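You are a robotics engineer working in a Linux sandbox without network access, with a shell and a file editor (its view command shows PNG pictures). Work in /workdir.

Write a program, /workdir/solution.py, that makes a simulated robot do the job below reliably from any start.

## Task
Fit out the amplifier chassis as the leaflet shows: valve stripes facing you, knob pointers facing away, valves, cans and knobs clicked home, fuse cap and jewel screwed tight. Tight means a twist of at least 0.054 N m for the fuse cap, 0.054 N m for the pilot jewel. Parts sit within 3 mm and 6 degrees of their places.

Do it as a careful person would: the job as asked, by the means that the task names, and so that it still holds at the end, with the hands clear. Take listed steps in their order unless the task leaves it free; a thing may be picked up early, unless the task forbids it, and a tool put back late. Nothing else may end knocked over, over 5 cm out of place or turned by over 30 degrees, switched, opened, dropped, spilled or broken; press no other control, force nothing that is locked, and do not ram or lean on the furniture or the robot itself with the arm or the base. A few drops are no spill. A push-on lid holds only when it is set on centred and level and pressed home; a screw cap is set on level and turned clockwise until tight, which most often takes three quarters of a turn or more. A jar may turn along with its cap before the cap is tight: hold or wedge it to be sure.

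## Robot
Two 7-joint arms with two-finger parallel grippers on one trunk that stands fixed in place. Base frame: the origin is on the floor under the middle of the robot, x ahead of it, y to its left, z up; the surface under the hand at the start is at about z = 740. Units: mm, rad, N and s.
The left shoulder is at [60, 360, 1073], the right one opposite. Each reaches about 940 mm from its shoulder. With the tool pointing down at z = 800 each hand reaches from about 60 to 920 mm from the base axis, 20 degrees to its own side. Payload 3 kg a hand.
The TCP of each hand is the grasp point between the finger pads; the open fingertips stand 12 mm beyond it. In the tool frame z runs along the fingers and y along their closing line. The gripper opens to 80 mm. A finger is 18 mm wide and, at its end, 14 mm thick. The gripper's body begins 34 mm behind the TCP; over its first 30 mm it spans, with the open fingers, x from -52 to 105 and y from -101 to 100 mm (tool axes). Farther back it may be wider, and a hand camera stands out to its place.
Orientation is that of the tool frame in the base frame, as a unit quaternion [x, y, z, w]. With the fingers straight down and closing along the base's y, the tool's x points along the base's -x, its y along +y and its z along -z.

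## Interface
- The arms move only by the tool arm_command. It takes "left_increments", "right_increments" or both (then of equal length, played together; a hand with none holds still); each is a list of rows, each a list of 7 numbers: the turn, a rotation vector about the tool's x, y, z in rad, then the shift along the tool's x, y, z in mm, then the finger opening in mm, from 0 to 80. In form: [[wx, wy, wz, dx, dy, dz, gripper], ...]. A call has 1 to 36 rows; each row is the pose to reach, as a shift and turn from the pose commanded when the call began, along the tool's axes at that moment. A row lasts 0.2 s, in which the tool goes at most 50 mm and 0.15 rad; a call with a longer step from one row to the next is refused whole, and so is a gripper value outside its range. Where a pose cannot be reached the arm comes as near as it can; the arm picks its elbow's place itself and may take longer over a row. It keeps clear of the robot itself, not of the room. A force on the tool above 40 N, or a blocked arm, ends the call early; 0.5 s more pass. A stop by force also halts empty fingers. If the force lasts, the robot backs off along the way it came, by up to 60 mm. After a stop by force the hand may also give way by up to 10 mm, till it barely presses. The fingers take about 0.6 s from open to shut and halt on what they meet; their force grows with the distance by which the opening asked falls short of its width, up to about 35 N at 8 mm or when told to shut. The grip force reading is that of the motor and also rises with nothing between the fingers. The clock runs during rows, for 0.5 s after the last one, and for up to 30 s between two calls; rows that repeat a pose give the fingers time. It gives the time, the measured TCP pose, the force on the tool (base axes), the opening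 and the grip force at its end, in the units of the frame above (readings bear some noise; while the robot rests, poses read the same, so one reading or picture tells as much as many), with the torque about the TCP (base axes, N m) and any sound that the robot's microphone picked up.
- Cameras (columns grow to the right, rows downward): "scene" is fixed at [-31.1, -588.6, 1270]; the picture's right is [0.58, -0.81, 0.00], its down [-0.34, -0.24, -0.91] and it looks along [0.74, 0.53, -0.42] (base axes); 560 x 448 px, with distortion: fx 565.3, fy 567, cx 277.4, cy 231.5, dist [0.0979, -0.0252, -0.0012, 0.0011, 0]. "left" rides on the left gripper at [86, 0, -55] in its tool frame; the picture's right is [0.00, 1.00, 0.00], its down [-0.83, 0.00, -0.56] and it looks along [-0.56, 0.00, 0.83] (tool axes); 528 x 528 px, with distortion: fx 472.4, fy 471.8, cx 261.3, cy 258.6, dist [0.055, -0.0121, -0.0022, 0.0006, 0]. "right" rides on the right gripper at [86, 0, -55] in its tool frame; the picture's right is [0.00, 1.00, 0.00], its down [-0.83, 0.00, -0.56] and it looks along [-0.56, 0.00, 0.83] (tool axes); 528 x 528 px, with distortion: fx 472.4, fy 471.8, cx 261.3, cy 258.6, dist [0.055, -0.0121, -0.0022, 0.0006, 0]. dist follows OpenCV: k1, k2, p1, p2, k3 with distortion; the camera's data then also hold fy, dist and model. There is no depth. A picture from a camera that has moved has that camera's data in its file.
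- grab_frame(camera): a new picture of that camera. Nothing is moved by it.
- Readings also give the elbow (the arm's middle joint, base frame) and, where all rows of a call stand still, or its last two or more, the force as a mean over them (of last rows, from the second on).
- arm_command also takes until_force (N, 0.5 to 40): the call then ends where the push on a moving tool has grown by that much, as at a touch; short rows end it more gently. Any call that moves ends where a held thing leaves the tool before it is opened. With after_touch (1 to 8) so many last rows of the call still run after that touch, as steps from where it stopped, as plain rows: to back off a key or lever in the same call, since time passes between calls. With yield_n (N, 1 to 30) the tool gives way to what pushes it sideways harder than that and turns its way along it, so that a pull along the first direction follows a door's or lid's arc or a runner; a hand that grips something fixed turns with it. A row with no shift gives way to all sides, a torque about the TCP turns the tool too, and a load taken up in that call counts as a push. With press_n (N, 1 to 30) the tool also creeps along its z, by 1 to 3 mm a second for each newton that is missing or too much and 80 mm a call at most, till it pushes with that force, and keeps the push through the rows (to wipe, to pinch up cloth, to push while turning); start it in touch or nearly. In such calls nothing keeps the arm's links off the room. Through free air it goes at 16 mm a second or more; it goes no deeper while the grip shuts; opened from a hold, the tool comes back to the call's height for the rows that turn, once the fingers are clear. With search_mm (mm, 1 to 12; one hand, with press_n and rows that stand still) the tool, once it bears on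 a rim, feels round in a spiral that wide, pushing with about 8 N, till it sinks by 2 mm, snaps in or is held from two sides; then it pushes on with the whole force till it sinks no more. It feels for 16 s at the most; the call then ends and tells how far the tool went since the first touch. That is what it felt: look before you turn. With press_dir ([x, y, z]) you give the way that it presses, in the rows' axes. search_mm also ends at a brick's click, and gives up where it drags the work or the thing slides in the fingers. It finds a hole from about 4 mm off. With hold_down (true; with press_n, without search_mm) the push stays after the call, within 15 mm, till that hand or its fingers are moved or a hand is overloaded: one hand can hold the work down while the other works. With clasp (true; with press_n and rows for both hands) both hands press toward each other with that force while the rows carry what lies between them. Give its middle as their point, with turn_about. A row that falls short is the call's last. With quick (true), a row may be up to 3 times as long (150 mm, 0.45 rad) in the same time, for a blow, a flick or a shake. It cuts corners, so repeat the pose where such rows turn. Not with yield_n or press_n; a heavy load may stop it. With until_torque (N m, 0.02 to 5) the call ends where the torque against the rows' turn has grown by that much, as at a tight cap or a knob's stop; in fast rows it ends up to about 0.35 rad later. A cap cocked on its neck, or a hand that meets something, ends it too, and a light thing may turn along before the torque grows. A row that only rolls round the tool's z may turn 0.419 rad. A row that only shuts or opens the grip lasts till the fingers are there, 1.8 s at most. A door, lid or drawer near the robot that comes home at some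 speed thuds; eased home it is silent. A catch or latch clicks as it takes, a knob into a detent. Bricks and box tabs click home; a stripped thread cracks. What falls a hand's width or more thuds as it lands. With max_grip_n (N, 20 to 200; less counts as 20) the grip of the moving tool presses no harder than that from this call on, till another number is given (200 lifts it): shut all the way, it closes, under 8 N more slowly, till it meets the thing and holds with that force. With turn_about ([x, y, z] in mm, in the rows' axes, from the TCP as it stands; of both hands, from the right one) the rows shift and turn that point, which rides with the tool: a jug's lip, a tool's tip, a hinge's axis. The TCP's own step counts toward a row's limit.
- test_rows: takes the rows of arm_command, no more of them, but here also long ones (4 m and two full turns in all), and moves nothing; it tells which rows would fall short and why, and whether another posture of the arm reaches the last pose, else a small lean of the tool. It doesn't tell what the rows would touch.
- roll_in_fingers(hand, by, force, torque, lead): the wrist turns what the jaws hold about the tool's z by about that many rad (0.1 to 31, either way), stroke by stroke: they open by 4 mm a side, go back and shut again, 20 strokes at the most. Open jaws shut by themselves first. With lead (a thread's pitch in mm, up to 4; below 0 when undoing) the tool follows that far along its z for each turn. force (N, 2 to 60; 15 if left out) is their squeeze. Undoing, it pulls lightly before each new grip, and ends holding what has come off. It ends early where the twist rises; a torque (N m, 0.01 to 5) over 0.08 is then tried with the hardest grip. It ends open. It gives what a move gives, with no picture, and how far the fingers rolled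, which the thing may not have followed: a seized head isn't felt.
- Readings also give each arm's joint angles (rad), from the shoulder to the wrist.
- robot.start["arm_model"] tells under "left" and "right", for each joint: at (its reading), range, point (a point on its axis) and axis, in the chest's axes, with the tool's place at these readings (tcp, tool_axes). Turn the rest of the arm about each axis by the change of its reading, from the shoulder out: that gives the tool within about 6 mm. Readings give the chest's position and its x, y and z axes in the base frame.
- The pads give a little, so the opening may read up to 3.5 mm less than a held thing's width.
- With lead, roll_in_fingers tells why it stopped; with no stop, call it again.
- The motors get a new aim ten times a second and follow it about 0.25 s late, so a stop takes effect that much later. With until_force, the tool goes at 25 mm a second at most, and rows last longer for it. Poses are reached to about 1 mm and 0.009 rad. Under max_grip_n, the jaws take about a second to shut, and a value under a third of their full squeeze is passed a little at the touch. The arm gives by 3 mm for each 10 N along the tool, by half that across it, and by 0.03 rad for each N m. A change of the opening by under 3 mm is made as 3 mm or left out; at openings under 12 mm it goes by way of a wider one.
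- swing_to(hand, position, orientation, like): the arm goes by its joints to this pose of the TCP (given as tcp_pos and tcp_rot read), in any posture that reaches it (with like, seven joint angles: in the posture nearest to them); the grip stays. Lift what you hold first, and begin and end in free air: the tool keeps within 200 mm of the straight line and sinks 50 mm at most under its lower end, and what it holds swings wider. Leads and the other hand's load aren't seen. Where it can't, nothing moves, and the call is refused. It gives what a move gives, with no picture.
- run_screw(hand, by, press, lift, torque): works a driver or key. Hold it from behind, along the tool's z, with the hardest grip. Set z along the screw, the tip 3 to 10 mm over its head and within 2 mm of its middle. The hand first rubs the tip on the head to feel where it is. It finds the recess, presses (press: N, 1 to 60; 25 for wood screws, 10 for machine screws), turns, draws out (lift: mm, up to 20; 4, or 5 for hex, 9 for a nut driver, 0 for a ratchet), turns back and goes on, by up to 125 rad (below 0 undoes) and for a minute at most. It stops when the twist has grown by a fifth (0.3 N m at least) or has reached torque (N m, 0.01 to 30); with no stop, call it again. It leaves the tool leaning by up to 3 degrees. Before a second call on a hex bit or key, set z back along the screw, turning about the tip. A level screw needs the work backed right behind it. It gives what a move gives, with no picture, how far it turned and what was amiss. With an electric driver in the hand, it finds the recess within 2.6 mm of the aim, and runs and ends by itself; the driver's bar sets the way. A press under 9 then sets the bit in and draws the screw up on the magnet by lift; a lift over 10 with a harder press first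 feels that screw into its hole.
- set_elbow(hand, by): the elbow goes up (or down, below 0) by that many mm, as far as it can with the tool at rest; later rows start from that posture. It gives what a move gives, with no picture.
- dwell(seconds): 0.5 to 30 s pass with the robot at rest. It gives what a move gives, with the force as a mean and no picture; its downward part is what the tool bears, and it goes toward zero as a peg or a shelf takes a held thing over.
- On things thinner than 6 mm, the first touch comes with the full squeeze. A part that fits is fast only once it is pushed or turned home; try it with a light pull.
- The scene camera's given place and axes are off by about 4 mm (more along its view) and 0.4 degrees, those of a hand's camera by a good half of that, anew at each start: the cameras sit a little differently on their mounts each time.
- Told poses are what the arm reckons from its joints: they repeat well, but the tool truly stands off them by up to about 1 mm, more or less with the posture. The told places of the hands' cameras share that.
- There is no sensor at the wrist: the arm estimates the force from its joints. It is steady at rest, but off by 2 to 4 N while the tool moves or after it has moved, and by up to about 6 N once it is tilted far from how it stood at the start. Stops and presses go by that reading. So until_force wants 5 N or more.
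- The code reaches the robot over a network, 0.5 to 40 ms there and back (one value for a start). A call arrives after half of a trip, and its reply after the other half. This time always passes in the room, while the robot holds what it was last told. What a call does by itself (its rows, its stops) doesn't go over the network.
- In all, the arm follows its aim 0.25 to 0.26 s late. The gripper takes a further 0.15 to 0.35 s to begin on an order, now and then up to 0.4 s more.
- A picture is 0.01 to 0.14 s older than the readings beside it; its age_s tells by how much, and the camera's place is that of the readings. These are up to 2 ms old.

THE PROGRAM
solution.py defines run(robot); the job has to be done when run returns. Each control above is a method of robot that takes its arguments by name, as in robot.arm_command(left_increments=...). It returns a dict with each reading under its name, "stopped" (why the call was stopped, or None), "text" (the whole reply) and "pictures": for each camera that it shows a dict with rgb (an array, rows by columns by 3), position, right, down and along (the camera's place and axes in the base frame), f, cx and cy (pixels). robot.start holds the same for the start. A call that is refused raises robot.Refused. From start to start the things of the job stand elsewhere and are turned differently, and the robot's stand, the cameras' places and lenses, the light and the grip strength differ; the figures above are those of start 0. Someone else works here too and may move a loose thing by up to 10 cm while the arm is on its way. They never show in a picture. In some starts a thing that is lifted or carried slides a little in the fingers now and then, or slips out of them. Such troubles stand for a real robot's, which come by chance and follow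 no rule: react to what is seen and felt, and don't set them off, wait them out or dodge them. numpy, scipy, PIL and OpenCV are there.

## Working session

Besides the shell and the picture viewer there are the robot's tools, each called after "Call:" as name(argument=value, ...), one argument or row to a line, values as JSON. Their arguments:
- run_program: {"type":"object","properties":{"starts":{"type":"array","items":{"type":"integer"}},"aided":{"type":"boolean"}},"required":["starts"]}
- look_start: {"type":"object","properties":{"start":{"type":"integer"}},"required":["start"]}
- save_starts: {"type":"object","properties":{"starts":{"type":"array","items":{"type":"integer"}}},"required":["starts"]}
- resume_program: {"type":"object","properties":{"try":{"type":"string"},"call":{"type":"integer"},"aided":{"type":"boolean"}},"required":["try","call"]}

Start 0 reads:
clock: 0.0
left_tcp_pos: [552.5, 269.2, 1122.2]
left_tcp_rot: [0.0, 1.0, 0.0, 0.0]
left_force: [0.0, 0.0, 0.0]
left_wrist_torque: [0.0, 0.0, 0.0]
left_opening: 80.2
left_finger_force: 0.0
left_joint angles: [0.082, -0.176, 0.094, 2.135, 0.017, 1.182, 0.169]
left_elbow: [84.9, 350.0, 1398.1]
right_tcp_pos: [544.9, -195.5, 1074.0]
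right_tcp_rot: [0.0, 1.0, 0.0, 0.0]
right_force: [0.0, 0.0, 0.0]
right_wrist_torque: [0.0, 0.0, 0.0]
right_opening: 80.2
right_finger_force: 0.1
right_joint angles: [0.229, -0.108, 0.096, 2.187, 0.012, 1.063, 0.318]
right_elbow: [105.0, -341.0, 1396.1]
chest position: [0.0, -0.1, 1073.0]
chest axes: [[1.0, 0.0004, 0.0], [-0.0004, 1.0, 0.0], [0.0, 0.0, 1.0]]
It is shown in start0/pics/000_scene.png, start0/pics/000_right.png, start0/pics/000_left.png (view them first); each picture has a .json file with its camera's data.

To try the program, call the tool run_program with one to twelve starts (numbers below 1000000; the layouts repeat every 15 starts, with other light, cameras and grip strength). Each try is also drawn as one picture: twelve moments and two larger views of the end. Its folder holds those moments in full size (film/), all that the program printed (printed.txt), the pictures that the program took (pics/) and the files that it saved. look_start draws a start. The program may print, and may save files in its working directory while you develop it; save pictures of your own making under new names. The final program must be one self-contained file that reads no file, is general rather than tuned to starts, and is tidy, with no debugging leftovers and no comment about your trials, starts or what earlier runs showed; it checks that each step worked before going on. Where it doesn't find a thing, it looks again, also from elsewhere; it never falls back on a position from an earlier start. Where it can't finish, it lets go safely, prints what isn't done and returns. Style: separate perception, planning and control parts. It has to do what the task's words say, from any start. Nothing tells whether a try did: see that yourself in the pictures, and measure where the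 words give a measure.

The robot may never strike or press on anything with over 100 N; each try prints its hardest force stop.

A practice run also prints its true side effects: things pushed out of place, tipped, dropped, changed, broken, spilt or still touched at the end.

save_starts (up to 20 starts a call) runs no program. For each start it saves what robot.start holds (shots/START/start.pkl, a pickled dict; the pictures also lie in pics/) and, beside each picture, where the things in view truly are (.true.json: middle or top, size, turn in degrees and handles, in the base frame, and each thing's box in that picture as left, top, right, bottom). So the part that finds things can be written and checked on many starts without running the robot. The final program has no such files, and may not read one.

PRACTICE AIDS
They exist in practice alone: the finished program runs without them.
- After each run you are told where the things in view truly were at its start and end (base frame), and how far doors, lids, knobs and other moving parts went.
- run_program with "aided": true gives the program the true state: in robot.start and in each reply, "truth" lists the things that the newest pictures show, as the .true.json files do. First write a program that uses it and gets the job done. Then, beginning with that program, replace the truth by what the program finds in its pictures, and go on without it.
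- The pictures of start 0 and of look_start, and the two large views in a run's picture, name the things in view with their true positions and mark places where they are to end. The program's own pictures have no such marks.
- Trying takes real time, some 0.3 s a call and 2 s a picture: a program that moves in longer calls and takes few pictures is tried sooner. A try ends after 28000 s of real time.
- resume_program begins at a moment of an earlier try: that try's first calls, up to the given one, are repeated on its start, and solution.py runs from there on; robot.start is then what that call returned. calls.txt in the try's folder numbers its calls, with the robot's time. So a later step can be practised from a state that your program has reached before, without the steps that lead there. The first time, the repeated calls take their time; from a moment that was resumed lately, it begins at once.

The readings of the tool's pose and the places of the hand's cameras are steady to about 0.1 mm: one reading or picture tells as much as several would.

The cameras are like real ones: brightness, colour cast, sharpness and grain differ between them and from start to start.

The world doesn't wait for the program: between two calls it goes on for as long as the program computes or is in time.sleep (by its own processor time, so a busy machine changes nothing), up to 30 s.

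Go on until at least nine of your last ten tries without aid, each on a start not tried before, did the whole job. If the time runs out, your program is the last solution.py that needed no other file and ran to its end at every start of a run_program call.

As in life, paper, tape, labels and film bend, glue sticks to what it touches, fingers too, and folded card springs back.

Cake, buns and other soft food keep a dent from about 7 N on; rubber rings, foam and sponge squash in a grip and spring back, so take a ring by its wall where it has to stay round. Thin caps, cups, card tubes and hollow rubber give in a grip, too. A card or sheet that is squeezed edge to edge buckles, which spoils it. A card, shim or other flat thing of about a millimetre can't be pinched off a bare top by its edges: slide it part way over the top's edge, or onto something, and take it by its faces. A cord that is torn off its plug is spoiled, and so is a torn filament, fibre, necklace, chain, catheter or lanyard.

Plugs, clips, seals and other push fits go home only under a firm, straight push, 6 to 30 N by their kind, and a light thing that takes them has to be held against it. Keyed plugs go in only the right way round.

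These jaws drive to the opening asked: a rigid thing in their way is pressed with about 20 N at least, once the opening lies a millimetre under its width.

```bash
cd /workdir; ls -laR . | head -50; cat start0/pics/*.json; nproc; free -g; python3 -V; python3 -c "import cv2, scipy, numpy; print(cv2.__version__, scipy.__version__, numpy.__version__)"; pip list 2>/dev/null
```

```text
.:
total 16
drwxr-xr-x  4 agent agent 4096 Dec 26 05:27 .
drwxr-xr-x 22 root  root  4096 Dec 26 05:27 ..
drwxr-xr-x  2 agent agent 4096 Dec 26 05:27 pics
drwxr-xr-x  3 agent agent 4096 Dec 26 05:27 start0

./pics:
total 8
drwxr-xr-x 2 agent agent 4096 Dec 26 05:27 .
drwxr-xr-x 4 agent agent 4096 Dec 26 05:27 ..

./start0:
total 12
drwxr-xr-x 3 agent agent 4096 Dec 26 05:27 .
drwxr-xr-x 4 agent agent 4096 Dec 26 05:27 ..
drwxr-xr-x 2 agent agent 4096 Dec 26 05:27 pics

./start0/pics:
total 1188
drwxr-xr-x 2 agent agent   4096 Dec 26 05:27 .
drwxr-xr-x 3 agent agent   4096 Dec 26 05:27 ..
-rw-r--r-- 1 agent agent    272 Jan  1  1970 000_left.json
-rw-r--r-- 1 agent agent 350948 Jan  1  1970 000_left.png
-rw-r--r-- 1 agent agent    274 Jan  1  1970 000_right.json
-rw-r--r-- 1 agent agent 391836 Jan  1  1970 000_right.png
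-rw-r--r-- 1 agent agent    275 Jan  1  1970 000_scene.json
-rw-r--r-- 1 agent agent 446771 Jan  1  1970 000_scene.png
{"position": [465.1, 269.0, 1175.3], "right": [0.0009, 1.0, -0.0005], "down": [0.8276, -0.0004, 0.5613], "along": [0.5613, -0.001, -0.8276], "f": 472.4, "cx": 261.3, "cy": 258.6, "fy": 471.8, "dist": [0.055, -0.0121, -0.0022, 0.0006, 0], "model": "radial", "age_s": 0.034}{"position": [458.9, -196.1, 1129.5], "right": [0.0009, 1.0, -0.0002], "down": [0.8277, -0.0006, 0.5612], "along": [0.5612, -0.0007, -0.8277], "f": 472.4, "cx": 261.3, "cy": 258.6, "fy": 471.8, "dist": [0.055, -0.0121, -0.0022, 0.0006, 0], "model": "radial", "age_s": 0.036}{"position": [-31.1, -588.6, 1270.0], "right": [0.5825, -0.8128, 0.0], "down": [-0.3388, -0.2428, -0.909], "along": [0.7389, 0.5295, -0.4168], "f": 565.3, "cx": 277.4, "cy": 231.5, "fy": 567.0, "dist": [0.0979, -0.0252, -0.0012, 0.0011, 0], "model": "radial", "age_s": 0.066}2
               total        used        free      shared  buff/cache   available
Mem:               3           0           3           0           0           3
Swap:              0           0           0
Python 3.13.15
4.12.0 1.16.1 2.3.5
```

View /workdir/start0/pics/000_scene.png

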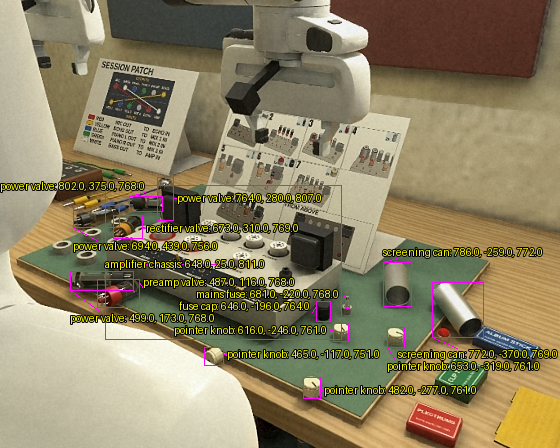

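View /workdir/start0/pics/000_right.png

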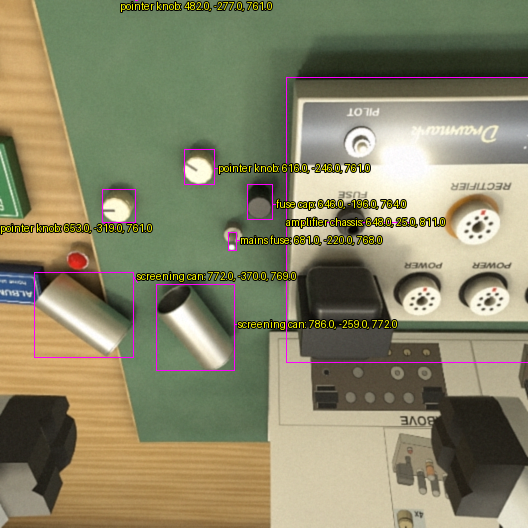

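View /workdir/start0/pics/000_left.png

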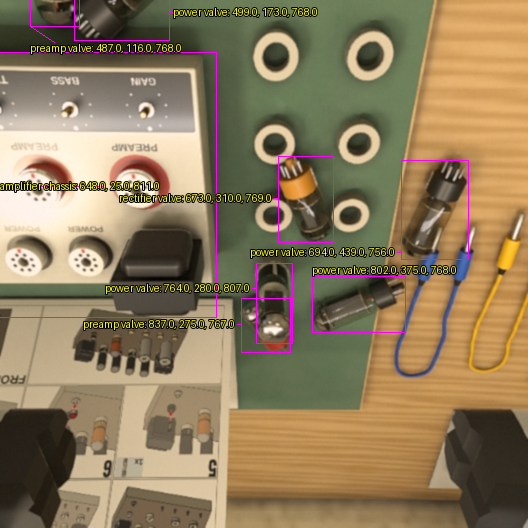

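Call:
save_starts(
  starts=[0,1,2,3,4,5,6,7,8,9,10,11,12,13,14],
)

```text
shots/0: start.pkl, pics/000_scene.true.json, pics/000_right.true.json, pics/000_left.true.json
shots/1: start.pkl, pics/000_scene.true.json, pics/000_right.true.json, pics/000_left.true.json
shots/2: start.pkl, pics/000_scene.true.json, pics/000_right.true.json, pics/000_left.true.json
shots/3: start.pkl, pics/000_scene.true.json, pics/000_right.true.json, pics/000_left.true.json
shots/4: start.pkl, pics/000_scene.true.json, pics/000_right.true.json, pics/000_left.true.json
shots/5: start.pkl, pics/000_scene.true.json, pics/000_right.true.json, pics/000_left.true.json
shots/6: start.pkl, pics/000_scene.true.json, pics/000_right.true.json, pics/000_left.true.json
shots/7: start.pkl, pics/000_scene.true.json, pics/000_right.true.json, pics/000_left.true.json
shots/8: start.pkl, pics/000_scene.true.json, pics/000_right.true.json, pics/000_left.true.json
shots/9: start.pkl, pics/000_scene.true.json, pics/000_right.true.json, pics/000_left.true.json
shots/10: start.pkl, pics/000_scene.true.json, pics/000_right.true.json, pics/000_left.true.json
shots/11: start.pkl, pics/000_scene.true.json, pics/000_right.true.json, pics/000_left.true.json
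shots/12: start.pkl, pics/000_scene.true.json, pics/000_right.true.json, pics/000_left.true.json
shots/13: start.pkl, pics/000_scene.true.json, pics/000_right.true.json, pics/000_left.true.json
shots/14: start.pkl, pics/000_scene.true.json, pics/000_right.true.json, pics/000_left.true.json
```

```bash
cd /workdir; ls shots/0 shots/0/pics; cat shots/0/pics/000_scene.true.json; echo; python3 -c "
import pickle
d=pickle.load(open('shots/0/start.pkl','rb'))
for k,v in d.items():
    if k=='pictures':
        for c,p in v.items(): print(c,{a:(b.shape if hasattr(b,'shape') and b.ndim>1 else b) for a,b in p.items()})
    else: print(k,repr(v))
"
```

```text
shots/0:
pics
start.pkl

shots/0/pics:
000_left.json
000_left.png
000_left.true.json
000_right.json
000_right.png
000_right.true.json
000_scene.json
000_scene.png
000_scene.true.json
{"time_s": 0.0, "things": [{"name": "amplifier chassis", "centre": [648.0, 25.0, 811.0], "size": [390.0, 200.0, 118.0], "yaw": -90.0, "tilt": 0, "foot_top_z": [752.0, 870.0], "box": [105, 185, 341, 339]}, {"name": "mains fuse", "centre": [681.0, -220.0, 768.0], "size": [6.0, 6.0, 32.0], "yaw": -90.0, "tilt": 0, "foot_top_z": [752.0, 784.0], "box": [345, 295, 349, 308]}, {"name": "power valve", "centre": [694.0, 439.0, 756.0], "size": [33.0, 33.0, 106.0], "yaw": 82.0, "tilt": 91, "foot_top_z": [733.0, 779.0], "box": [73, 205, 119, 227]}, {"name": "power valve", "centre": [802.0, 375.0, 768.0], "size": [33.0, 33.0, 106.0], "yaw": 30.0, "tilt": 90, "foot_top_z": [745.0, 791.0], "box": [129, 196, 162, 211]}, {"name": "power valve", "centre": [499.0, 173.0, 768.0], "size": [33.0, 33.0, 106.0], "yaw": -144.0, "tilt": 90, "foot_top_z": [745.0, 791.0], "box": [70, 271, 133, 290]}, {"name": "power valve", "centre": [764.0, 280.0, 807.0], "size": [33.0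, 33.0, 106.0], "yaw": -96.0, "tilt": 0, "foot_top_z": [754.0, 860.0], "box": [157, 177, 173, 220]}, {"name": "preamp valve", "centre": [487.0, 116.0, 768.0], "size": [32.0, 32.0, 78.0], "yaw": 78.0, "tilt": 94, "foot_top_z": [744.0, 791.0], "box": [97, 279, 139, 307]}, {"name": "preamp valve", "centre": [837.0, 275.0, 767.0], "size": [32.0, 32.0, 78.0], "yaw": -66.0, "tilt": 92, "foot_top_z": [747.0, 788.0]}, {"name": "rectifier valve", "centre": [673.0, 310.0, 769.0], "size": [33.0, 33.0, 90.0], "yaw": -58.0, "tilt": 92, "foot_top_z": [749.0, 790.0], "box": [113, 215, 142, 238]}, {"name": "screening can", "centre": [786.0, -259.0, 772.0], "size": [40.0, 40.0, 85.0], "yaw": 56.0, "tilt": 90, "foot_top_z": [752.0, 792.0], "box": [383, 262, 411, 306]}, {"name": "screening can", "centre": [772.0, -370.0, 769.0], "size": [40.0, 40.0, 85.0], "yaw": -90.0, "tilt": 78, "foot_top_z": [738.0, 800.0], "box": [432, 282, 483, 337]}, {"name": "pointer knob", "centre": [482.0, -277.0, 761.0], "size": [23.0, 23.0, 18.0], "yaw": 154.0, "tilt": 0, "foot_top_z": [752.0, 770.0], "box": [303, 377, 320, 398]}, {"name": "pointer knob", "centre": [616.0, -246.0, 761.0], "size": [23.0, 23.0, 18.0], "yaw": 145.0, "tilt": 0, "foot_top_z": [752.0, 770.0], "box": [333, 323, 348, 341]}, {"name": "pointer knob", "centre": [465.0, -117.0, 751.0], "size": [23.0, 23.0, 18.0], "yaw": 86.0, "tilt": 86, "foot_top_z": [739.0, 763.0], "box": [204, 347, 223, 365]}, {"name": "pointer knob", "centre": [653.0, -319.0, 761.0], "size": [23.0, 23.0, 18.0], "yaw": 179.0, "tilt": 0, "foot_top_z": [752.0, 770.0], "box": [387, 327, 404, 347]}, {"name": "fuse cap", "centre": [646.0, -196.0, 764.0], "size": [21.0, 21.0, 25.0], "yaw": 97.0, "tilt": 0, "foot_top_z": [752.0, 777.0], "box": [316, 301, 330, 321]}]}
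stopped None
text 'clock: 0.0\nleft_tcp_pos: [552.5, 269.2, 1122.2]\nleft_tcp_rot: [0.0, 1.0, 0.0, 0.0]\nleft_force: [0.0, 0.0, 0.0]\nleft_wrist_torque: [0.0, 0.0, 0.0]\nleft_opening: 80.2\nleft_finger_force: 0.0\nleft_joint angles: [0.082, -0.176, 0.094, 2.135, 0.017, 1.182, 0.169]\nleft_elbow: [84.9, 350.0, 1398.1]\nright_tcp_pos: [544.9, -195.5, 1074.0]\nright_tcp_rot: [0.0, 1.0, 0.0, 0.0]\nright_force: [0.0, 0.0, 0.0]\nright_wrist_torque: [0.0, 0.0, 0.0]\nright_opening: 80.2\nright_finger_force: 0.1\nright_joint angles: [0.229, -0.108, 0.096, 2.187, 0.012, 1.063, 0.318]\nright_elbow: [105.0, -341.0, 1396.1]\nchest position: [0.0, -0.1, 1073.0]\nchest axes: [[1.0, 0.0004, 0.0], [-0.0004, 1.0, 0.0], [0.0, 0.0, 1.0]]'
clock 0.0
left_tcp_pos [552.5, 269.2, 1122.2]
left_tcp_rot [0.0, 1.0, 0.0, 0.0]
left_force [0.0, 0.0, 0.0]
left_wrist_torque [0.0, 0.0, 0.0]
left_opening 80.2
left_finger_force 0.0
left_joint angles [0.082, -0.176, 0.094, 2.135, 0.017, 1.182, 0.169]
left_elbow [84.9, 350.0, 1398.1]
right_tcp_pos [544.9, -195.5, 1074.0]
right_tcp_rot [0.0, 1.0, 0.0, 0.0]
right_force [0.0, 0.0, 0.0]
right_wrist_torque [0.0, 0.0, 0.0]
right_opening 80.2
right_finger_force 0.1
right_joint angles [0.229, -0.108, 0.096, 2.187, 0.012, 1.063, 0.318]
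right_elbow [105.0, -341.0, 1396.1]
chest position [0.0, -0.1, 1073.0]
chest axes [[1.0, 0.0004, 0.0], [-0.0004, 1.0, 0.0], [0.0, 0.0, 1.0]]
scene {'position': array([ -31.1, -588.6, 1270. ]), 'right': array([ 0.5825, -0.8128,  0.    ]), 'down': array([-0.3388, -0.2428, -0.909 ]), 'along': array([ 0.7389,  0.5295, -0.4168]), 'f': 565.3, 'cx': 277.4, 'cy': 231.5, 'fy': 567.0, 'dist': array([ 0.0979, -0.0252, -0.0012,  0.0011,  0.    ]), 'model': 'radial', 'age_s': 0.066, 'rgb': (448, 560, 3)}
right {'position': array([ 458.9, -196.1, 1129.5]), 'right': array([ 9.e-04,  1.e+00, -2.e-04]), 'down': array([ 8.277e-01, -6.000e-04,  5.612e-01]), 'along': array([ 5.612e-01, -7.000e-04, -8.277e-01]), 'f': 472.4, 'cx': 261.3, 'cy': 258.6, 'fy': 471.8, 'dist': array([ 0.055 , -0.0121, -0.0022,  0.0006,  0.    ]), 'model': 'radial', 'age_s': 0.036, 'rgb': (528, 528, 3)}
left {'position': array([ 465.1,  269. , 1175.3]), 'right': array([ 9.e-04,  1.e+00, -5.e-04]), 'down': array([ 8.276e-01, -4.000e-04,  5.613e-01]), 'along': array([ 0.5613, -0.001 , -0.8276]), 'f': 472.4, 'cx': 261.3, 'cy': 258.6, 'fy': 471.8, 'dist': array([ 0.055 , -0.0121, -0.0022,  0.0006,  0.    ]), 'model': 'radial', 'age_s': 0.034, 'rgb': (528, 528, 3)}
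arm_model {'left': {'at': [0.08221, -0.17593, 0.09477, 2.13506, 0.01798, 1.18176, 0.16877], 'range': [[-2.86234, 2.86234], [-1.72788, 1.72788], [-2.86234, 2.86234], [0.10472, 3.03687], [-2.86234, 2.86234], [-0.57596, 3.12414], [-3.64774, 2.07694]], 'point': [[60.0, 360.0, 0.0], [60.0, 360.0, 0.0], [4.9, 364.5, 311.1], [84.8, 350.1, 325.5], [465.7, 283.8, 256.2], [465.7, 283.8, 256.2], [552.4, 269.0, 149.2]], 'axis': [[0.0, 0.0, -1.0], [0.0821, 0.9966, 0.0], [0.1745, -0.0144, -0.9846], [0.1745, 0.9845, 0.0166], [-0.9122, 0.1553, 0.3793], [0.1678, 0.9858, -0.0001], [0.0, 0.0001, 1.0]], 'slides': [False, False, False, False, False, False, False], 'tcp': [552.4, 269.0, 49.2], 'tool_axes': [[-1.0, -0.0002, 0.0], [-0.0002, 1.0, -0.0001], [0.0, -0.0001, -1.0]]}, 'right': {'at': [0.22794, -0.10751, 0.09599, 2.18637, 0.01187, 1.06238, 0.3173], 'range': [[-2.86234, 2.86234], [-1.72788, 1.72788], [-2.86234, 2.86234], [0.10472, 3.03687], [-2.86234, 2.86234], [-0.57596, 3.12414], [-3.64774, 2.07694]], 'point': [[60.0, -360.0, 0.0], [60.0, -360.0, 0.0], [27.0, -367.7, 314.2], [104.7, -341.5, 323.0], [461.2, -223.3, 208.1], [461.2, -223.3, 208.1], [544.8, -195.8, 101.1]], 'axis': [[0.0, 0.0, 1.0], [-0.2261, 0.9741, 0.0], [-0.1046, -0.0243, 0.9942], [-0.3178, 0.9481, -0.0103], [0.8298, 0.2728, -0.4868], [-0.3123, 0.95, 0.0001], [-0.0001, 0.0001, -1.0]], 'slides': [False, False, False, False, False, False, False], 'tcp': [544.8, -195.8, 1.1], 'tool_axes': [[-1.0, -0.0003, 0.0001], [-0.0003, 1.0, 0.0001], [-0.0001, 0.0001, -1.0]]}}
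```

```bash
cd /workdir; python3 -c "
import json,glob
for s in range(15):
    seen={}
    for c in ['scene','left','right']:
        for t in json.load(open(f'shots/{s}/pics/000_{c}.true.json'))['things']:
            seen[(t['name'],tuple(t['centre']))]=t
    print('START',s,len(seen))
    for k in sorted(seen):
        t=seen[k]
        print('   ',t['name'],t['centre'],t['size'],t['yaw'],t['tilt'],t['foot_top_z'],{a:b for a,b in t.items() if a not in ['name','centre','size','yaw','tilt','foot_top_z','box']} or '')
" | sed 's/\.0//g'
```

```text
START 0 16
    amplifier chassis [648, 25, 811] [390, 200, 118] -90 0 [752, 870] 
    fuse cap [646, -196, 764] [21, 21, 25] 97 0 [752, 777] 
    mains fuse [681, -220, 768] [6, 6, 32] -90 0 [752, 784] 
    pointer knob [465, -117, 751] [23, 23, 18] 86 86 [739, 763] 
    pointer knob [482, -277, 761] [23, 23, 18] 154 0 [752, 770] 
    pointer knob [616, -246, 761] [23, 23, 18] 145 0 [752, 770] 
    pointer knob [653, -319, 761] [23, 23, 18] 179 0 [752, 770] 
    power valve [499, 173, 768] [33, 33, 106] -144 90 [745, 791] 
    power valve [694, 439, 756] [33, 33, 106] 82 91 [733, 779] 
    power valve [764, 280, 807] [33, 33, 106] -96 0 [754, 860] 
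    power valve [802, 375, 768] [33, 33, 106] 30 90 [745, 791] 
    preamp valve [487, 116, 768] [32, 32, 78] 78 94 [744, 791] 
    preamp valve [837, 275, 767] [32, 32, 78] -66 92 [747, 788] 
    rectifier valve [673, 310, 769] [33, 33, 90] -58 92 [749, 790] 
    screening can [772, -370, 769] [40, 40, 85] -90 78 [738, 800] 
    screening can [786, -259, 772] [40, 40, 85] 56 90 [752, 792] 
START 1 16
    amplifier chassis [502, -21, 811] [390, 200, 118] -91 0 [752, 870] 
    fuse cap [473, -284, 764] [21, 21, 25] -1 0 [752, 777] 
    mains fuse [531, -266, 768] [6, 6, 32] -91 0 [752, 784] 
    pointer knob [332, -412, 749] [23, 23, 18] -91 0 [740, 758] 
    pointer knob [355, -361, 761] [23, 23, 18] 105 0 [752, 770] 
    pointer knob [574, -373, 761] [23, 23, 18] -10 0 [752, 770] 
    pointer knob [701, -372, 761] [23, 23, 18] 157 0 [752, 770] 
    power valve [359, 15, 768] [33, 33, 106] 180 90 [745, 791] 
    power valve [384, 181, 768] [33, 33, 106] 3 91 [745, 791] 
    power valve [622, 232, 807] [33, 33, 106] -98 0 [754, 860] 
    power valve [627, 268, 768] [33, 33, 106] 65 91 [745, 791] 
    preamp valve [550, 233, 793] [32, 32, 78] -79 0 [754, 832] 
    preamp valve [731, 296, 768] [32, 32, 78] 30 94 [744, 791] 
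    rectifier valve [604, 377, 756] [33, 33, 90] 88 92 [734, 779] 
    screening can [337, -287, 772] [40, 40, 85] 19 90 [752, 792] 
    screening can [590, -279, 772] [40, 40, 85] -100 90 [752, 792] 
START 2 16
    amplifier chassis [598, 75, 811] [390, 200, 118] -90 0 [752, 870] 
    fuse cap [652, -316, 752] [21, 21, 25] 179 0 [740, 765] 
    mains fuse [631, -170, 768] [6, 6, 32] -90 0 [752, 784] 
    pointer knob [409, -46, 751] [23, 23, 18] -95 86 [734, 768] 
    pointer knob [491, -272, 761] [23, 23, 18] -159 0 [752, 770] 
    pointer knob [510, -207, 761] [23, 23, 18] -146 0 [752, 770] 
    pointer knob [550, -264, 761] [23, 23, 18] -169 0 [752, 770] 
    power valve [464, 99, 768] [33, 33, 106] -32 91 [745, 791] 
    power valve [603, 395, 768] [33, 33, 106] 163 90 [752, 785] 
    power valve [707, 292, 768] [33, 33, 106] -112 91 [745, 791] 
    power valve [709, 363, 768] [33, 33, 106] -81 90 [749, 788] 
    preamp valve [438, 301, 768] [32, 32, 78] -11 94 [744, 791] 
    preamp valve [783, 335, 768] [32, 32, 78] -6 94 [744, 791] 
    rectifier valve [458, 415, 768] [33, 33, 90] 19 90 [749, 788] 
    screening can [583, -321, 768] [40, 40, 85] -64 101 [738, 798] 
    screening can [749, -179, 772] [40, 40, 85] 38 90 [752, 792] 
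START 3 16
    amplifier chassis [548, 125, 811] [390, 200, 118] -90 0 [752, 870] 
    fuse cap [559, -238, 764] [21, 21, 25] -156 0 [752, 777] 
    mains fuse [581, -120, 768] [6, 6, 32] -90 0 [752, 784] 
    pointer knob [359, 96, 751] [23, 23, 18] 78 86 [734, 768] 
    pointer knob [422, -240, 761] [23, 23, 18] -31 0 [752, 770] 
    pointer knob [519, -161, 761] [23, 23, 18] 147 0 [752, 770] 
    pointer knob [665, -241, 761] [23, 23, 18] -15 0 [752, 770] 
    power valve [405, 305, 768] [33, 33, 106] 28 90 [745, 791] 
    power valve [552, 474, 768] [33, 33, 106] -175 90 [750, 787] 
    power valve [664, 380, 807] [33, 33, 106] -96 0 [754, 860] 
    power valve [677, 453, 768] [33, 33, 106] 41 90 [745, 791] 
    preamp valve [435, 491, 768] [32, 32, 78] -55 92 [749, 787] 
    preamp valve [750, 403, 767] [32, 32, 78] -96 92 [747, 788] 
    rectifier valve [650, 524, 756] [33, 33, 90] 89 92 [733, 779] 
    screening can [382, -133, 772] [40, 40, 85] 5 90 [752, 792] 
    screening can [754, -143, 772] [40, 40, 85] 109 90 [752, 792] 
START 4 16
    amplifier chassis [610, 36, 811] [390, 200, 118] -92 0 [752, 870] 
    fuse cap [472, -69, 764] [21, 21, 25] 78 0 [752, 777] 
    mains fuse [634, -210, 768] [6, 6, 32] -92 0 [752, 784] 
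    pointer knob [441, -299, 761] [23, 23, 18] -18 0 [752, 770] 
    pointer knob [462, -201, 761] [23, 23, 18] 90 0 [752, 770] 
    pointer knob [569, -311, 761] [23, 23, 18] 151 0 [752, 770] 
    pointer knob [650, -382, 751] [23, 23, 18] -7 86 [734, 768] 
    power valve [404, 311, 756] [33, 33, 106] -140 90 [737, 776] 
    power valve [528, 539, 756] [33, 33, 106] 80 90 [737, 776] 
    power valve [744, 353, 768] [33, 33, 106] -46 90 [745, 791] 
    power valve [789, 300, 768] [33, 33, 106] 139 91 [745, 791] 
    preamp valve [430, 219, 762] [32, 32, 78] 79 73 [730, 795] 
    preamp valve [663, 290, 793] [32, 32, 78] -80 0 [754, 832] 
    rectifier valve [441, 252, 766] [33, 33, 90] 112 108 [730, 802] 
    screening can [708, -391, 761] [40, 40, 85] -105 90 [733, 789] 
    screening can [746, -233, 772] [40, 40, 85] 116 90 [752, 792] 
START 5 16
    amplifier chassis [548, 125, 811] [390, 200, 118] -90 0 [752, 870] 
    fuse cap [521, -237, 764] [21, 21, 25] 66 0 [752, 777] 
    mains fuse [581, -120, 768] [6, 6, 32] -90 0 [752, 784] 
    pointer knob [362, -193, 749] [23, 23, 18] -107 0 [740, 758] 
    pointer knob [410, -270, 749] [23, 23, 18] -126 0 [740, 758] 
    pointer knob [510, -159, 761] [23, 23, 18] -107 0 [752, 770] 
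    pointer knob [726, -228, 761] [23, 23, 18] 4 0 [752, 770] 
    power valve [402, 450, 768] [33, 33, 106] -36 90 [745, 791] 
    power valve [536, 568, 756] [33, 33, 106] -10 90 [737, 776] 
    power valve [625, 489, 768] [33, 33, 106] 179 91 [745, 791] 
    power valve [744, 406, 768] [33, 33, 106] 64 91 [745, 791] 
    preamp valve [471, 501, 767] [32, 32, 78] -177 90 [744, 789] 
    preamp valve [592, 380, 793] [32, 32, 78] -78 0 [754, 832] 
    rectifier valve [401, 336, 768] [33, 33, 90] 123 92 [745, 791] 
    screening can [410, -52, 772] [40, 40, 85] -132 90 [752, 792] 
    screening can [751, -150, 772] [40, 40, 85] 136 90 [752, 792] 
START 6 16
    amplifier chassis [548, 25, 811] [390, 200, 118] -90 0 [752, 870] 
    fuse cap [393, -150, 764] [21, 21, 25] -156 0 [752, 777] 
    mains fuse [581, -220, 768] [6, 6, 32] -90 0 [752, 784] 
    pilot jewel [640, -395, 750] [19, 19, 20] -78 90 [736, 763] 
    pointer knob [365, -2, 754] [23, 23, 18] 162 42 [739, 768] 
    pointer knob [418, -324, 761] [23, 23, 18] 98 0 [752, 770] 
    pointer knob [430, -272, 761] [23, 23, 18] -92 0 [752, 770] 
    pointer knob [591, -313, 761] [23, 23, 18] 122 0 [752, 770] 
    power valve [396, 194, 768] [33, 33, 106] -1 90 [745, 791] 
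    power valve [559, 454, 756] [33, 33, 106] -85 90 [733, 779] 
    power valve [664, 280, 807] [33, 33, 106] -96 0 [754, 860] 
    preamp valve [369, 49, 764] [32, 32, 78] 136 115 [729, 800] 
    preamp valve [717, 274, 768] [32, 32, 78] -154 92 [749, 786] 
    rectifier valve [652, 398, 768] [33, 33, 90] 172 91 [744, 792] 
    screening can [492, -384, 765] [40, 40, 85] -63 97 [733, 797] 
    screening can [697, -219, 772] [40, 40, 85] -3 90 [752, 792] 
START 7 16
    amplifier chassis [598, 75, 811] [390, 200, 118] -90 0 [752, 870] 
    fuse cap [548, -288, 764] [21, 21, 25] 11 0 [752, 777] 
    mains fuse [631, -170, 768] [6, 6, 32] -90 0 [752, 784] 
    pointer knob [451, -155, 761] [23, 23, 18] 23 0 [752, 770] 
    pointer knob [620, -257, 761] [23, 23, 18] -88 0 [752, 770] 
    pointer knob [675, -225, 761] [23, 23, 18] -65 0 [752, 770] 
    pointer knob [733, -318, 754] [23, 23, 18] -133 39 [736, 771] 
    power valve [449, 260, 768] [33, 33, 106] -57 91 [745, 791] 
    power valve [464, 117, 768] [33, 33, 106] -33 91 [745, 791] 
    power valve [707, 401, 768] [33, 33, 106] 137 91 [745, 791] 
    power valve [751, 329, 768] [33, 33, 106] 153 90 [749, 787] 
    preamp valve [599, 521, 756] [32, 32, 78] -114 93 [734, 778] 
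    preamp valve [677, 300, 768] [32, 32, 78] 73 93 [745, 790] 
    rectifier valve [532, 350, 768] [33, 33, 90] 173 91 [747, 790] 
    screening can [555, -183, 772] [40, 40, 85] -39 90 [752, 792] 
    screening can [794, -201, 772] [40, 40, 85] 35 90 [752, 792] 
START 8 16
    amplifier chassis [648, 75, 811] [390, 200, 118] -90 0 [752, 870] 
    fuse cap [551, -183, 764] [21, 21, 25] -134 0 [752, 777] 
    mains fuse [681, -170, 768] [6, 6, 32] -90 0 [752, 784] 
    pointer knob [467, -163, 751] [23, 23, 18] -91 86 [734, 768] 
    pointer knob [512, -286, 761] [23, 23, 18] -40 0 [752, 770] 
    pointer knob [618, -232, 761] [23, 23, 18] -122 0 [752, 770] 
    pointer knob [706, -325, 751] [23, 23, 18] -97 86 [739, 763] 
    power valve [493, 291, 768] [33, 33, 106] 83 89 [743, 792] 
    power valve [587, 444, 768] [33, 33, 106] -6 91 [745, 791] 
    power valve [660, 418, 768] [33, 33, 106] -14 90 [750, 786] 
    power valve [755, 363, 768] [33, 33, 106] -86 90 [751, 786] 
    preamp valve [541, 494, 756] [32, 32, 78] 61 92 [735, 776] 
    preamp valve [692, 330, 793] [32, 32, 78] -78 0 [754, 832] 
    rectifier valve [497, 143, 768] [33, 33, 90] -92 90 [749, 788] 
    screening can [650, -312, 772] [40, 40, 85] 138 90 [751, 794] 
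    screening can [823, -196, 772] [40, 40, 85] -156 90 [752, 792] 
START 9 16
    amplifier chassis [548, 175, 811] [390, 200, 118] -90 0 [752, 870] 
    fuse cap [545, -101, 764] [21, 21, 25] 21 0 [752, 777] 
    mains fuse [581, -70, 768] [6, 6, 32] -90 0 [752, 784] 
    pointer knob [364, 74, 749] [23, 23, 18] 68 0 [740, 758] 
    pointer knob [365, -142, 754] [23, 23, 18] -16 40 [739, 768] 
    pointer knob [528, -191, 761] [23, 23, 18] -51 0 [752, 770] 
    pointer knob [610, -219, 749] [23, 23, 18] 31 0 [740, 758] 
    power valve [391, 380, 768] [33, 33, 106] -105 91 [745, 791] 
    power valve [406, 251, 768] [33, 33, 106] -32 91 [745, 791] 
    power valve [605, 593, 756] [33, 33, 106] 64 90 [737, 776] 
    power valve [714, 429, 768] [33, 33, 106] -137 91 [745, 791] 
    preamp valve [633, 413, 767] [32, 32, 78] 4 92 [747, 788] 
    preamp valve [704, 581, 756] [32, 32, 78] -75 94 [732, 779] 
    rectifier valve [515, 463, 768] [33, 33, 90] -91 90 [745, 791] 
    screening can [405, -6, 772] [40, 40, 85] 107 90 [752, 792] 
    screening can [724, -116, 772] [40, 40, 85] -67 90 [752, 792] 
START 10 16
    amplifier chassis [549, 138, 811] [390, 200, 118] -91 0 [752, 870] 
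    fuse cap [466, -161, 764] [21, 21, 25] 83 0 [752, 777] 
    mains fuse [580, -107, 768] [6, 6, 32] -91 0 [752, 784] 
    pointer knob [389, 136, 761] [23, 23, 18] 110 0 [752, 770] 
    pointer knob [403, 4, 761] [23, 23, 18] 97 0 [752, 770] 
    pointer knob [414, 187, 761] [23, 23, 18] 10 0 [752, 770] 
    pointer knob [515, -160, 761] [23, 23, 18] -105 0 [752, 770] 
    power valve [393, 349, 768] [33, 33, 106] 92 89 [743, 792] 
    power valve [520, 357, 768] [33, 33, 106] -82 90 [745, 791] 
    power valve [708, 445, 768] [33, 33, 106] 2 91 [745, 791] 
    power valve [743, 390, 768] [33, 33, 106] 163 91 [745, 791] 
    preamp valve [492, 439, 768] [32, 32, 78] 76 94 [744, 791] 
    preamp valve [596, 393, 793] [32, 32, 78] -79 0 [754, 832] 
    rectifier valve [421, 613, 756] [33, 33, 90] -106 90 [733, 779] 
    screening can [412, -238, 772] [40, 40, 85] -94 90 [752, 792] 
    screening can [685, -131, 772] [40, 40, 85] -162 90 [752, 792] 
START 11 16
    amplifier chassis [648, 75, 811] [390, 200, 118] -90 0 [752, 870] 
    fuse cap [806, -232, 764] [21, 21, 25] -58 0 [752, 777] 
    mains fuse [681, -170, 768] [6, 6, 32] -90 0 [752, 784] 
    pointer knob [457, -279, 751] [23, 23, 18] -10 86 [739, 763] 
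    pointer knob [483, 13, 761] [23, 23, 18] 99 0 [752, 770] 
    pointer knob [501, -144, 761] [23, 23, 18] 76 0 [752, 770] 
    pointer knob [799, -320, 751] [23, 23, 18] 4 86 [734, 768] 
    power valve [479, 78, 768] [33, 33, 106] 117 89 [743, 792] 
    power valve [493, 384, 768] [33, 33, 106] -172 91 [745, 791] 
    power valve [731, 477, 756] [33, 33, 106] 81 90 [733, 779] 
    power valve [795, 360, 768] [33, 33, 106] -177 90 [749, 788] 
    preamp valve [509, 148, 768] [32, 32, 78] 114 94 [744, 791] 
    preamp valve [696, 364, 768] [32, 32, 78] -114 93 [745, 790] 
    rectifier valve [520, 243, 768] [33, 33, 90] -7 92 [745, 791] 
    screening can [582, -303, 772] [40, 40, 85] -141 90 [752, 792] 
    screening can [758, -164, 772] [40, 40, 85] -160 90 [752, 792] 
START 12 16
    amplifier chassis [698, -25, 811] [390, 200, 118] -90 0 [752, 870] 
    mains fuse [731, -270, 768] [6, 6, 32] -90 0 [752, 784] 
    pilot jewel [643, -369, 762] [19, 19, 20] -89 0 [752, 772] 
    pointer knob [501, -257, 751] [23, 23, 18] -92 90 [734, 767] 
    pointer knob [534, -344, 761] [23, 23, 18] -118 0 [752, 770] 
    pointer knob [547, -123, 761] [23, 23, 18] -159 0 [752, 770] 
    pointer knob [570, -385, 761] [23, 23, 18] 7 0 [752, 770] 
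    power valve [764, 276, 768] [33, 33, 106] -69 90 [749, 788] 
    power valve [806, 342, 768] [33, 33, 106] -65 90 [749, 787] 
    power valve [814, 230, 807] [33, 33, 106] -96 0 [754, 860] 
    power valve [873, 302, 768] [33, 33, 106] 51 90 [749, 788] 
    preamp valve [672, 270, 768] [32, 32, 78] 87 94 [744, 791] 
    preamp valve [742, 230, 793] [32, 32, 78] -78 0 [754, 832] 
    rectifier valve [529, 79, 767] [33, 33, 90] 114 88 [743, 792] 
    screening can [788, -296, 772] [40, 40, 85] 133 90 [752, 792] 
    screening can [885, -426, 768] [40, 40, 85] -90 79 [739, 797] 
START 13 16
    amplifier chassis [498, -25, 811] [390, 200, 118] -90 0 [752, 870] 
    fuse cap [578, -373, 764] [21, 21, 25] -13 0 [752, 777] 
    mains fuse [531, -270, 768] [6, 6, 32] -90 0 [752, 784] 
    pointer knob [364, -91, 761] [23, 23, 18] 21 0 [752, 770] 
    pointer knob [365, -9, 761] [23, 23, 18] -90 0 [752, 770] 
    pointer knob [418, -321, 761] [23, 23, 18] -64 0 [752, 770] 
    pointer knob [423, -420, 751] [23, 23, 18] 7 90 [735, 767] 
    power valve [317, 384, 756] [33, 33, 106] 147 91 [733, 779] 
    power valve [616, 329, 768] [33, 33, 106] -69 91 [745, 791] 
    power valve [624, 375, 756] [33, 33, 106] 97 91 [733, 779] 
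    power valve [677, 258, 768] [33, 33, 106] 27 90 [749, 788] 
    preamp valve [550, 363, 765] [32, 32, 78] 112 113 [734, 795] 
    preamp valve [590, 251, 768] [32, 32, 78] -39 90 [749, 787] 
    rectifier valve [344, 126, 768] [33, 33, 90] -121 92 [745, 791] 
    screening can [583, -300, 772] [40, 40, 85] 52 90 [752, 792] 
    screening can [652, -399, 772] [40, 40, 85] -115 90 [752, 792] 
START 14 16
    amplifier chassis [498, -25, 811] [390, 200, 118] -90 0 [752, 870] 
    fuse cap [373, -230, 764] [21, 21, 25] -3 0 [752, 777] 
    mains fuse [531, -270, 768] [6, 6, 32] -90 0 [752, 784] 
    pointer knob [315, -397, 754] [23, 23, 18] -122 39 [736, 771] 
    pointer knob [405, -387, 761] [23, 23, 18] 85 0 [752, 770] 
    pointer knob [523, -308, 761] [23, 23, 18] -41 0 [752, 770] 
    pointer knob [663, -374, 761] [23, 23, 18] -108 0 [752, 770] 
    power valve [347, 321, 768] [33, 33, 106] -70 90 [745, 791] 
    power valve [349, -79, 768] [33, 33, 106] -65 90 [750, 787] 
    power valve [409, 428, 756] [33, 33, 106] 138 90 [737, 776] 
    power valve [681, 269, 768] [33, 33, 106] 22 90 [745, 791] 
    preamp valve [542, 230, 793] [32, 32, 78] -78 0 [754, 832] 
    preamp valve [619, 321, 767] [32, 32, 78] -18 92 [747, 788] 
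    rectifier valve [336, 43, 768] [33, 33, 90] -83 91 [744, 792] 
    screening can [620, -300, 772] [40, 40, 85] -153 90 [752, 792] 
    screening can [633, -442, 760] [40, 40, 85] -93 90 [733, 788] 
```

```bash
cd /workdir; mkdir -p tmp; python3 -c "
import cv2,numpy as np
for g in range(3):
    ims=[cv2.imread(f'shots/{s}/pics/000_scene.png') for s in range(g*6,min(15,g*6+6))]
    ims=[cv2.resize(i,(560,448)) for i in ims]
    while len(ims)<6: ims.append(np.zeros_like(ims[0]))
    cv2.imwrite(f'tmp/sc{g}.png',np.vstack([np.hstack(ims[:3]),np.hstack(ims[3:])]))
im=cv2.imread('shots/0/pics/000_scene.png'); cv2.imwrite('tmp/a.png',cv2.resize(im,None,fx=3,fy=3,interpolation=cv2.INTER_CUBIC))
"
```

```text
(no output)
```

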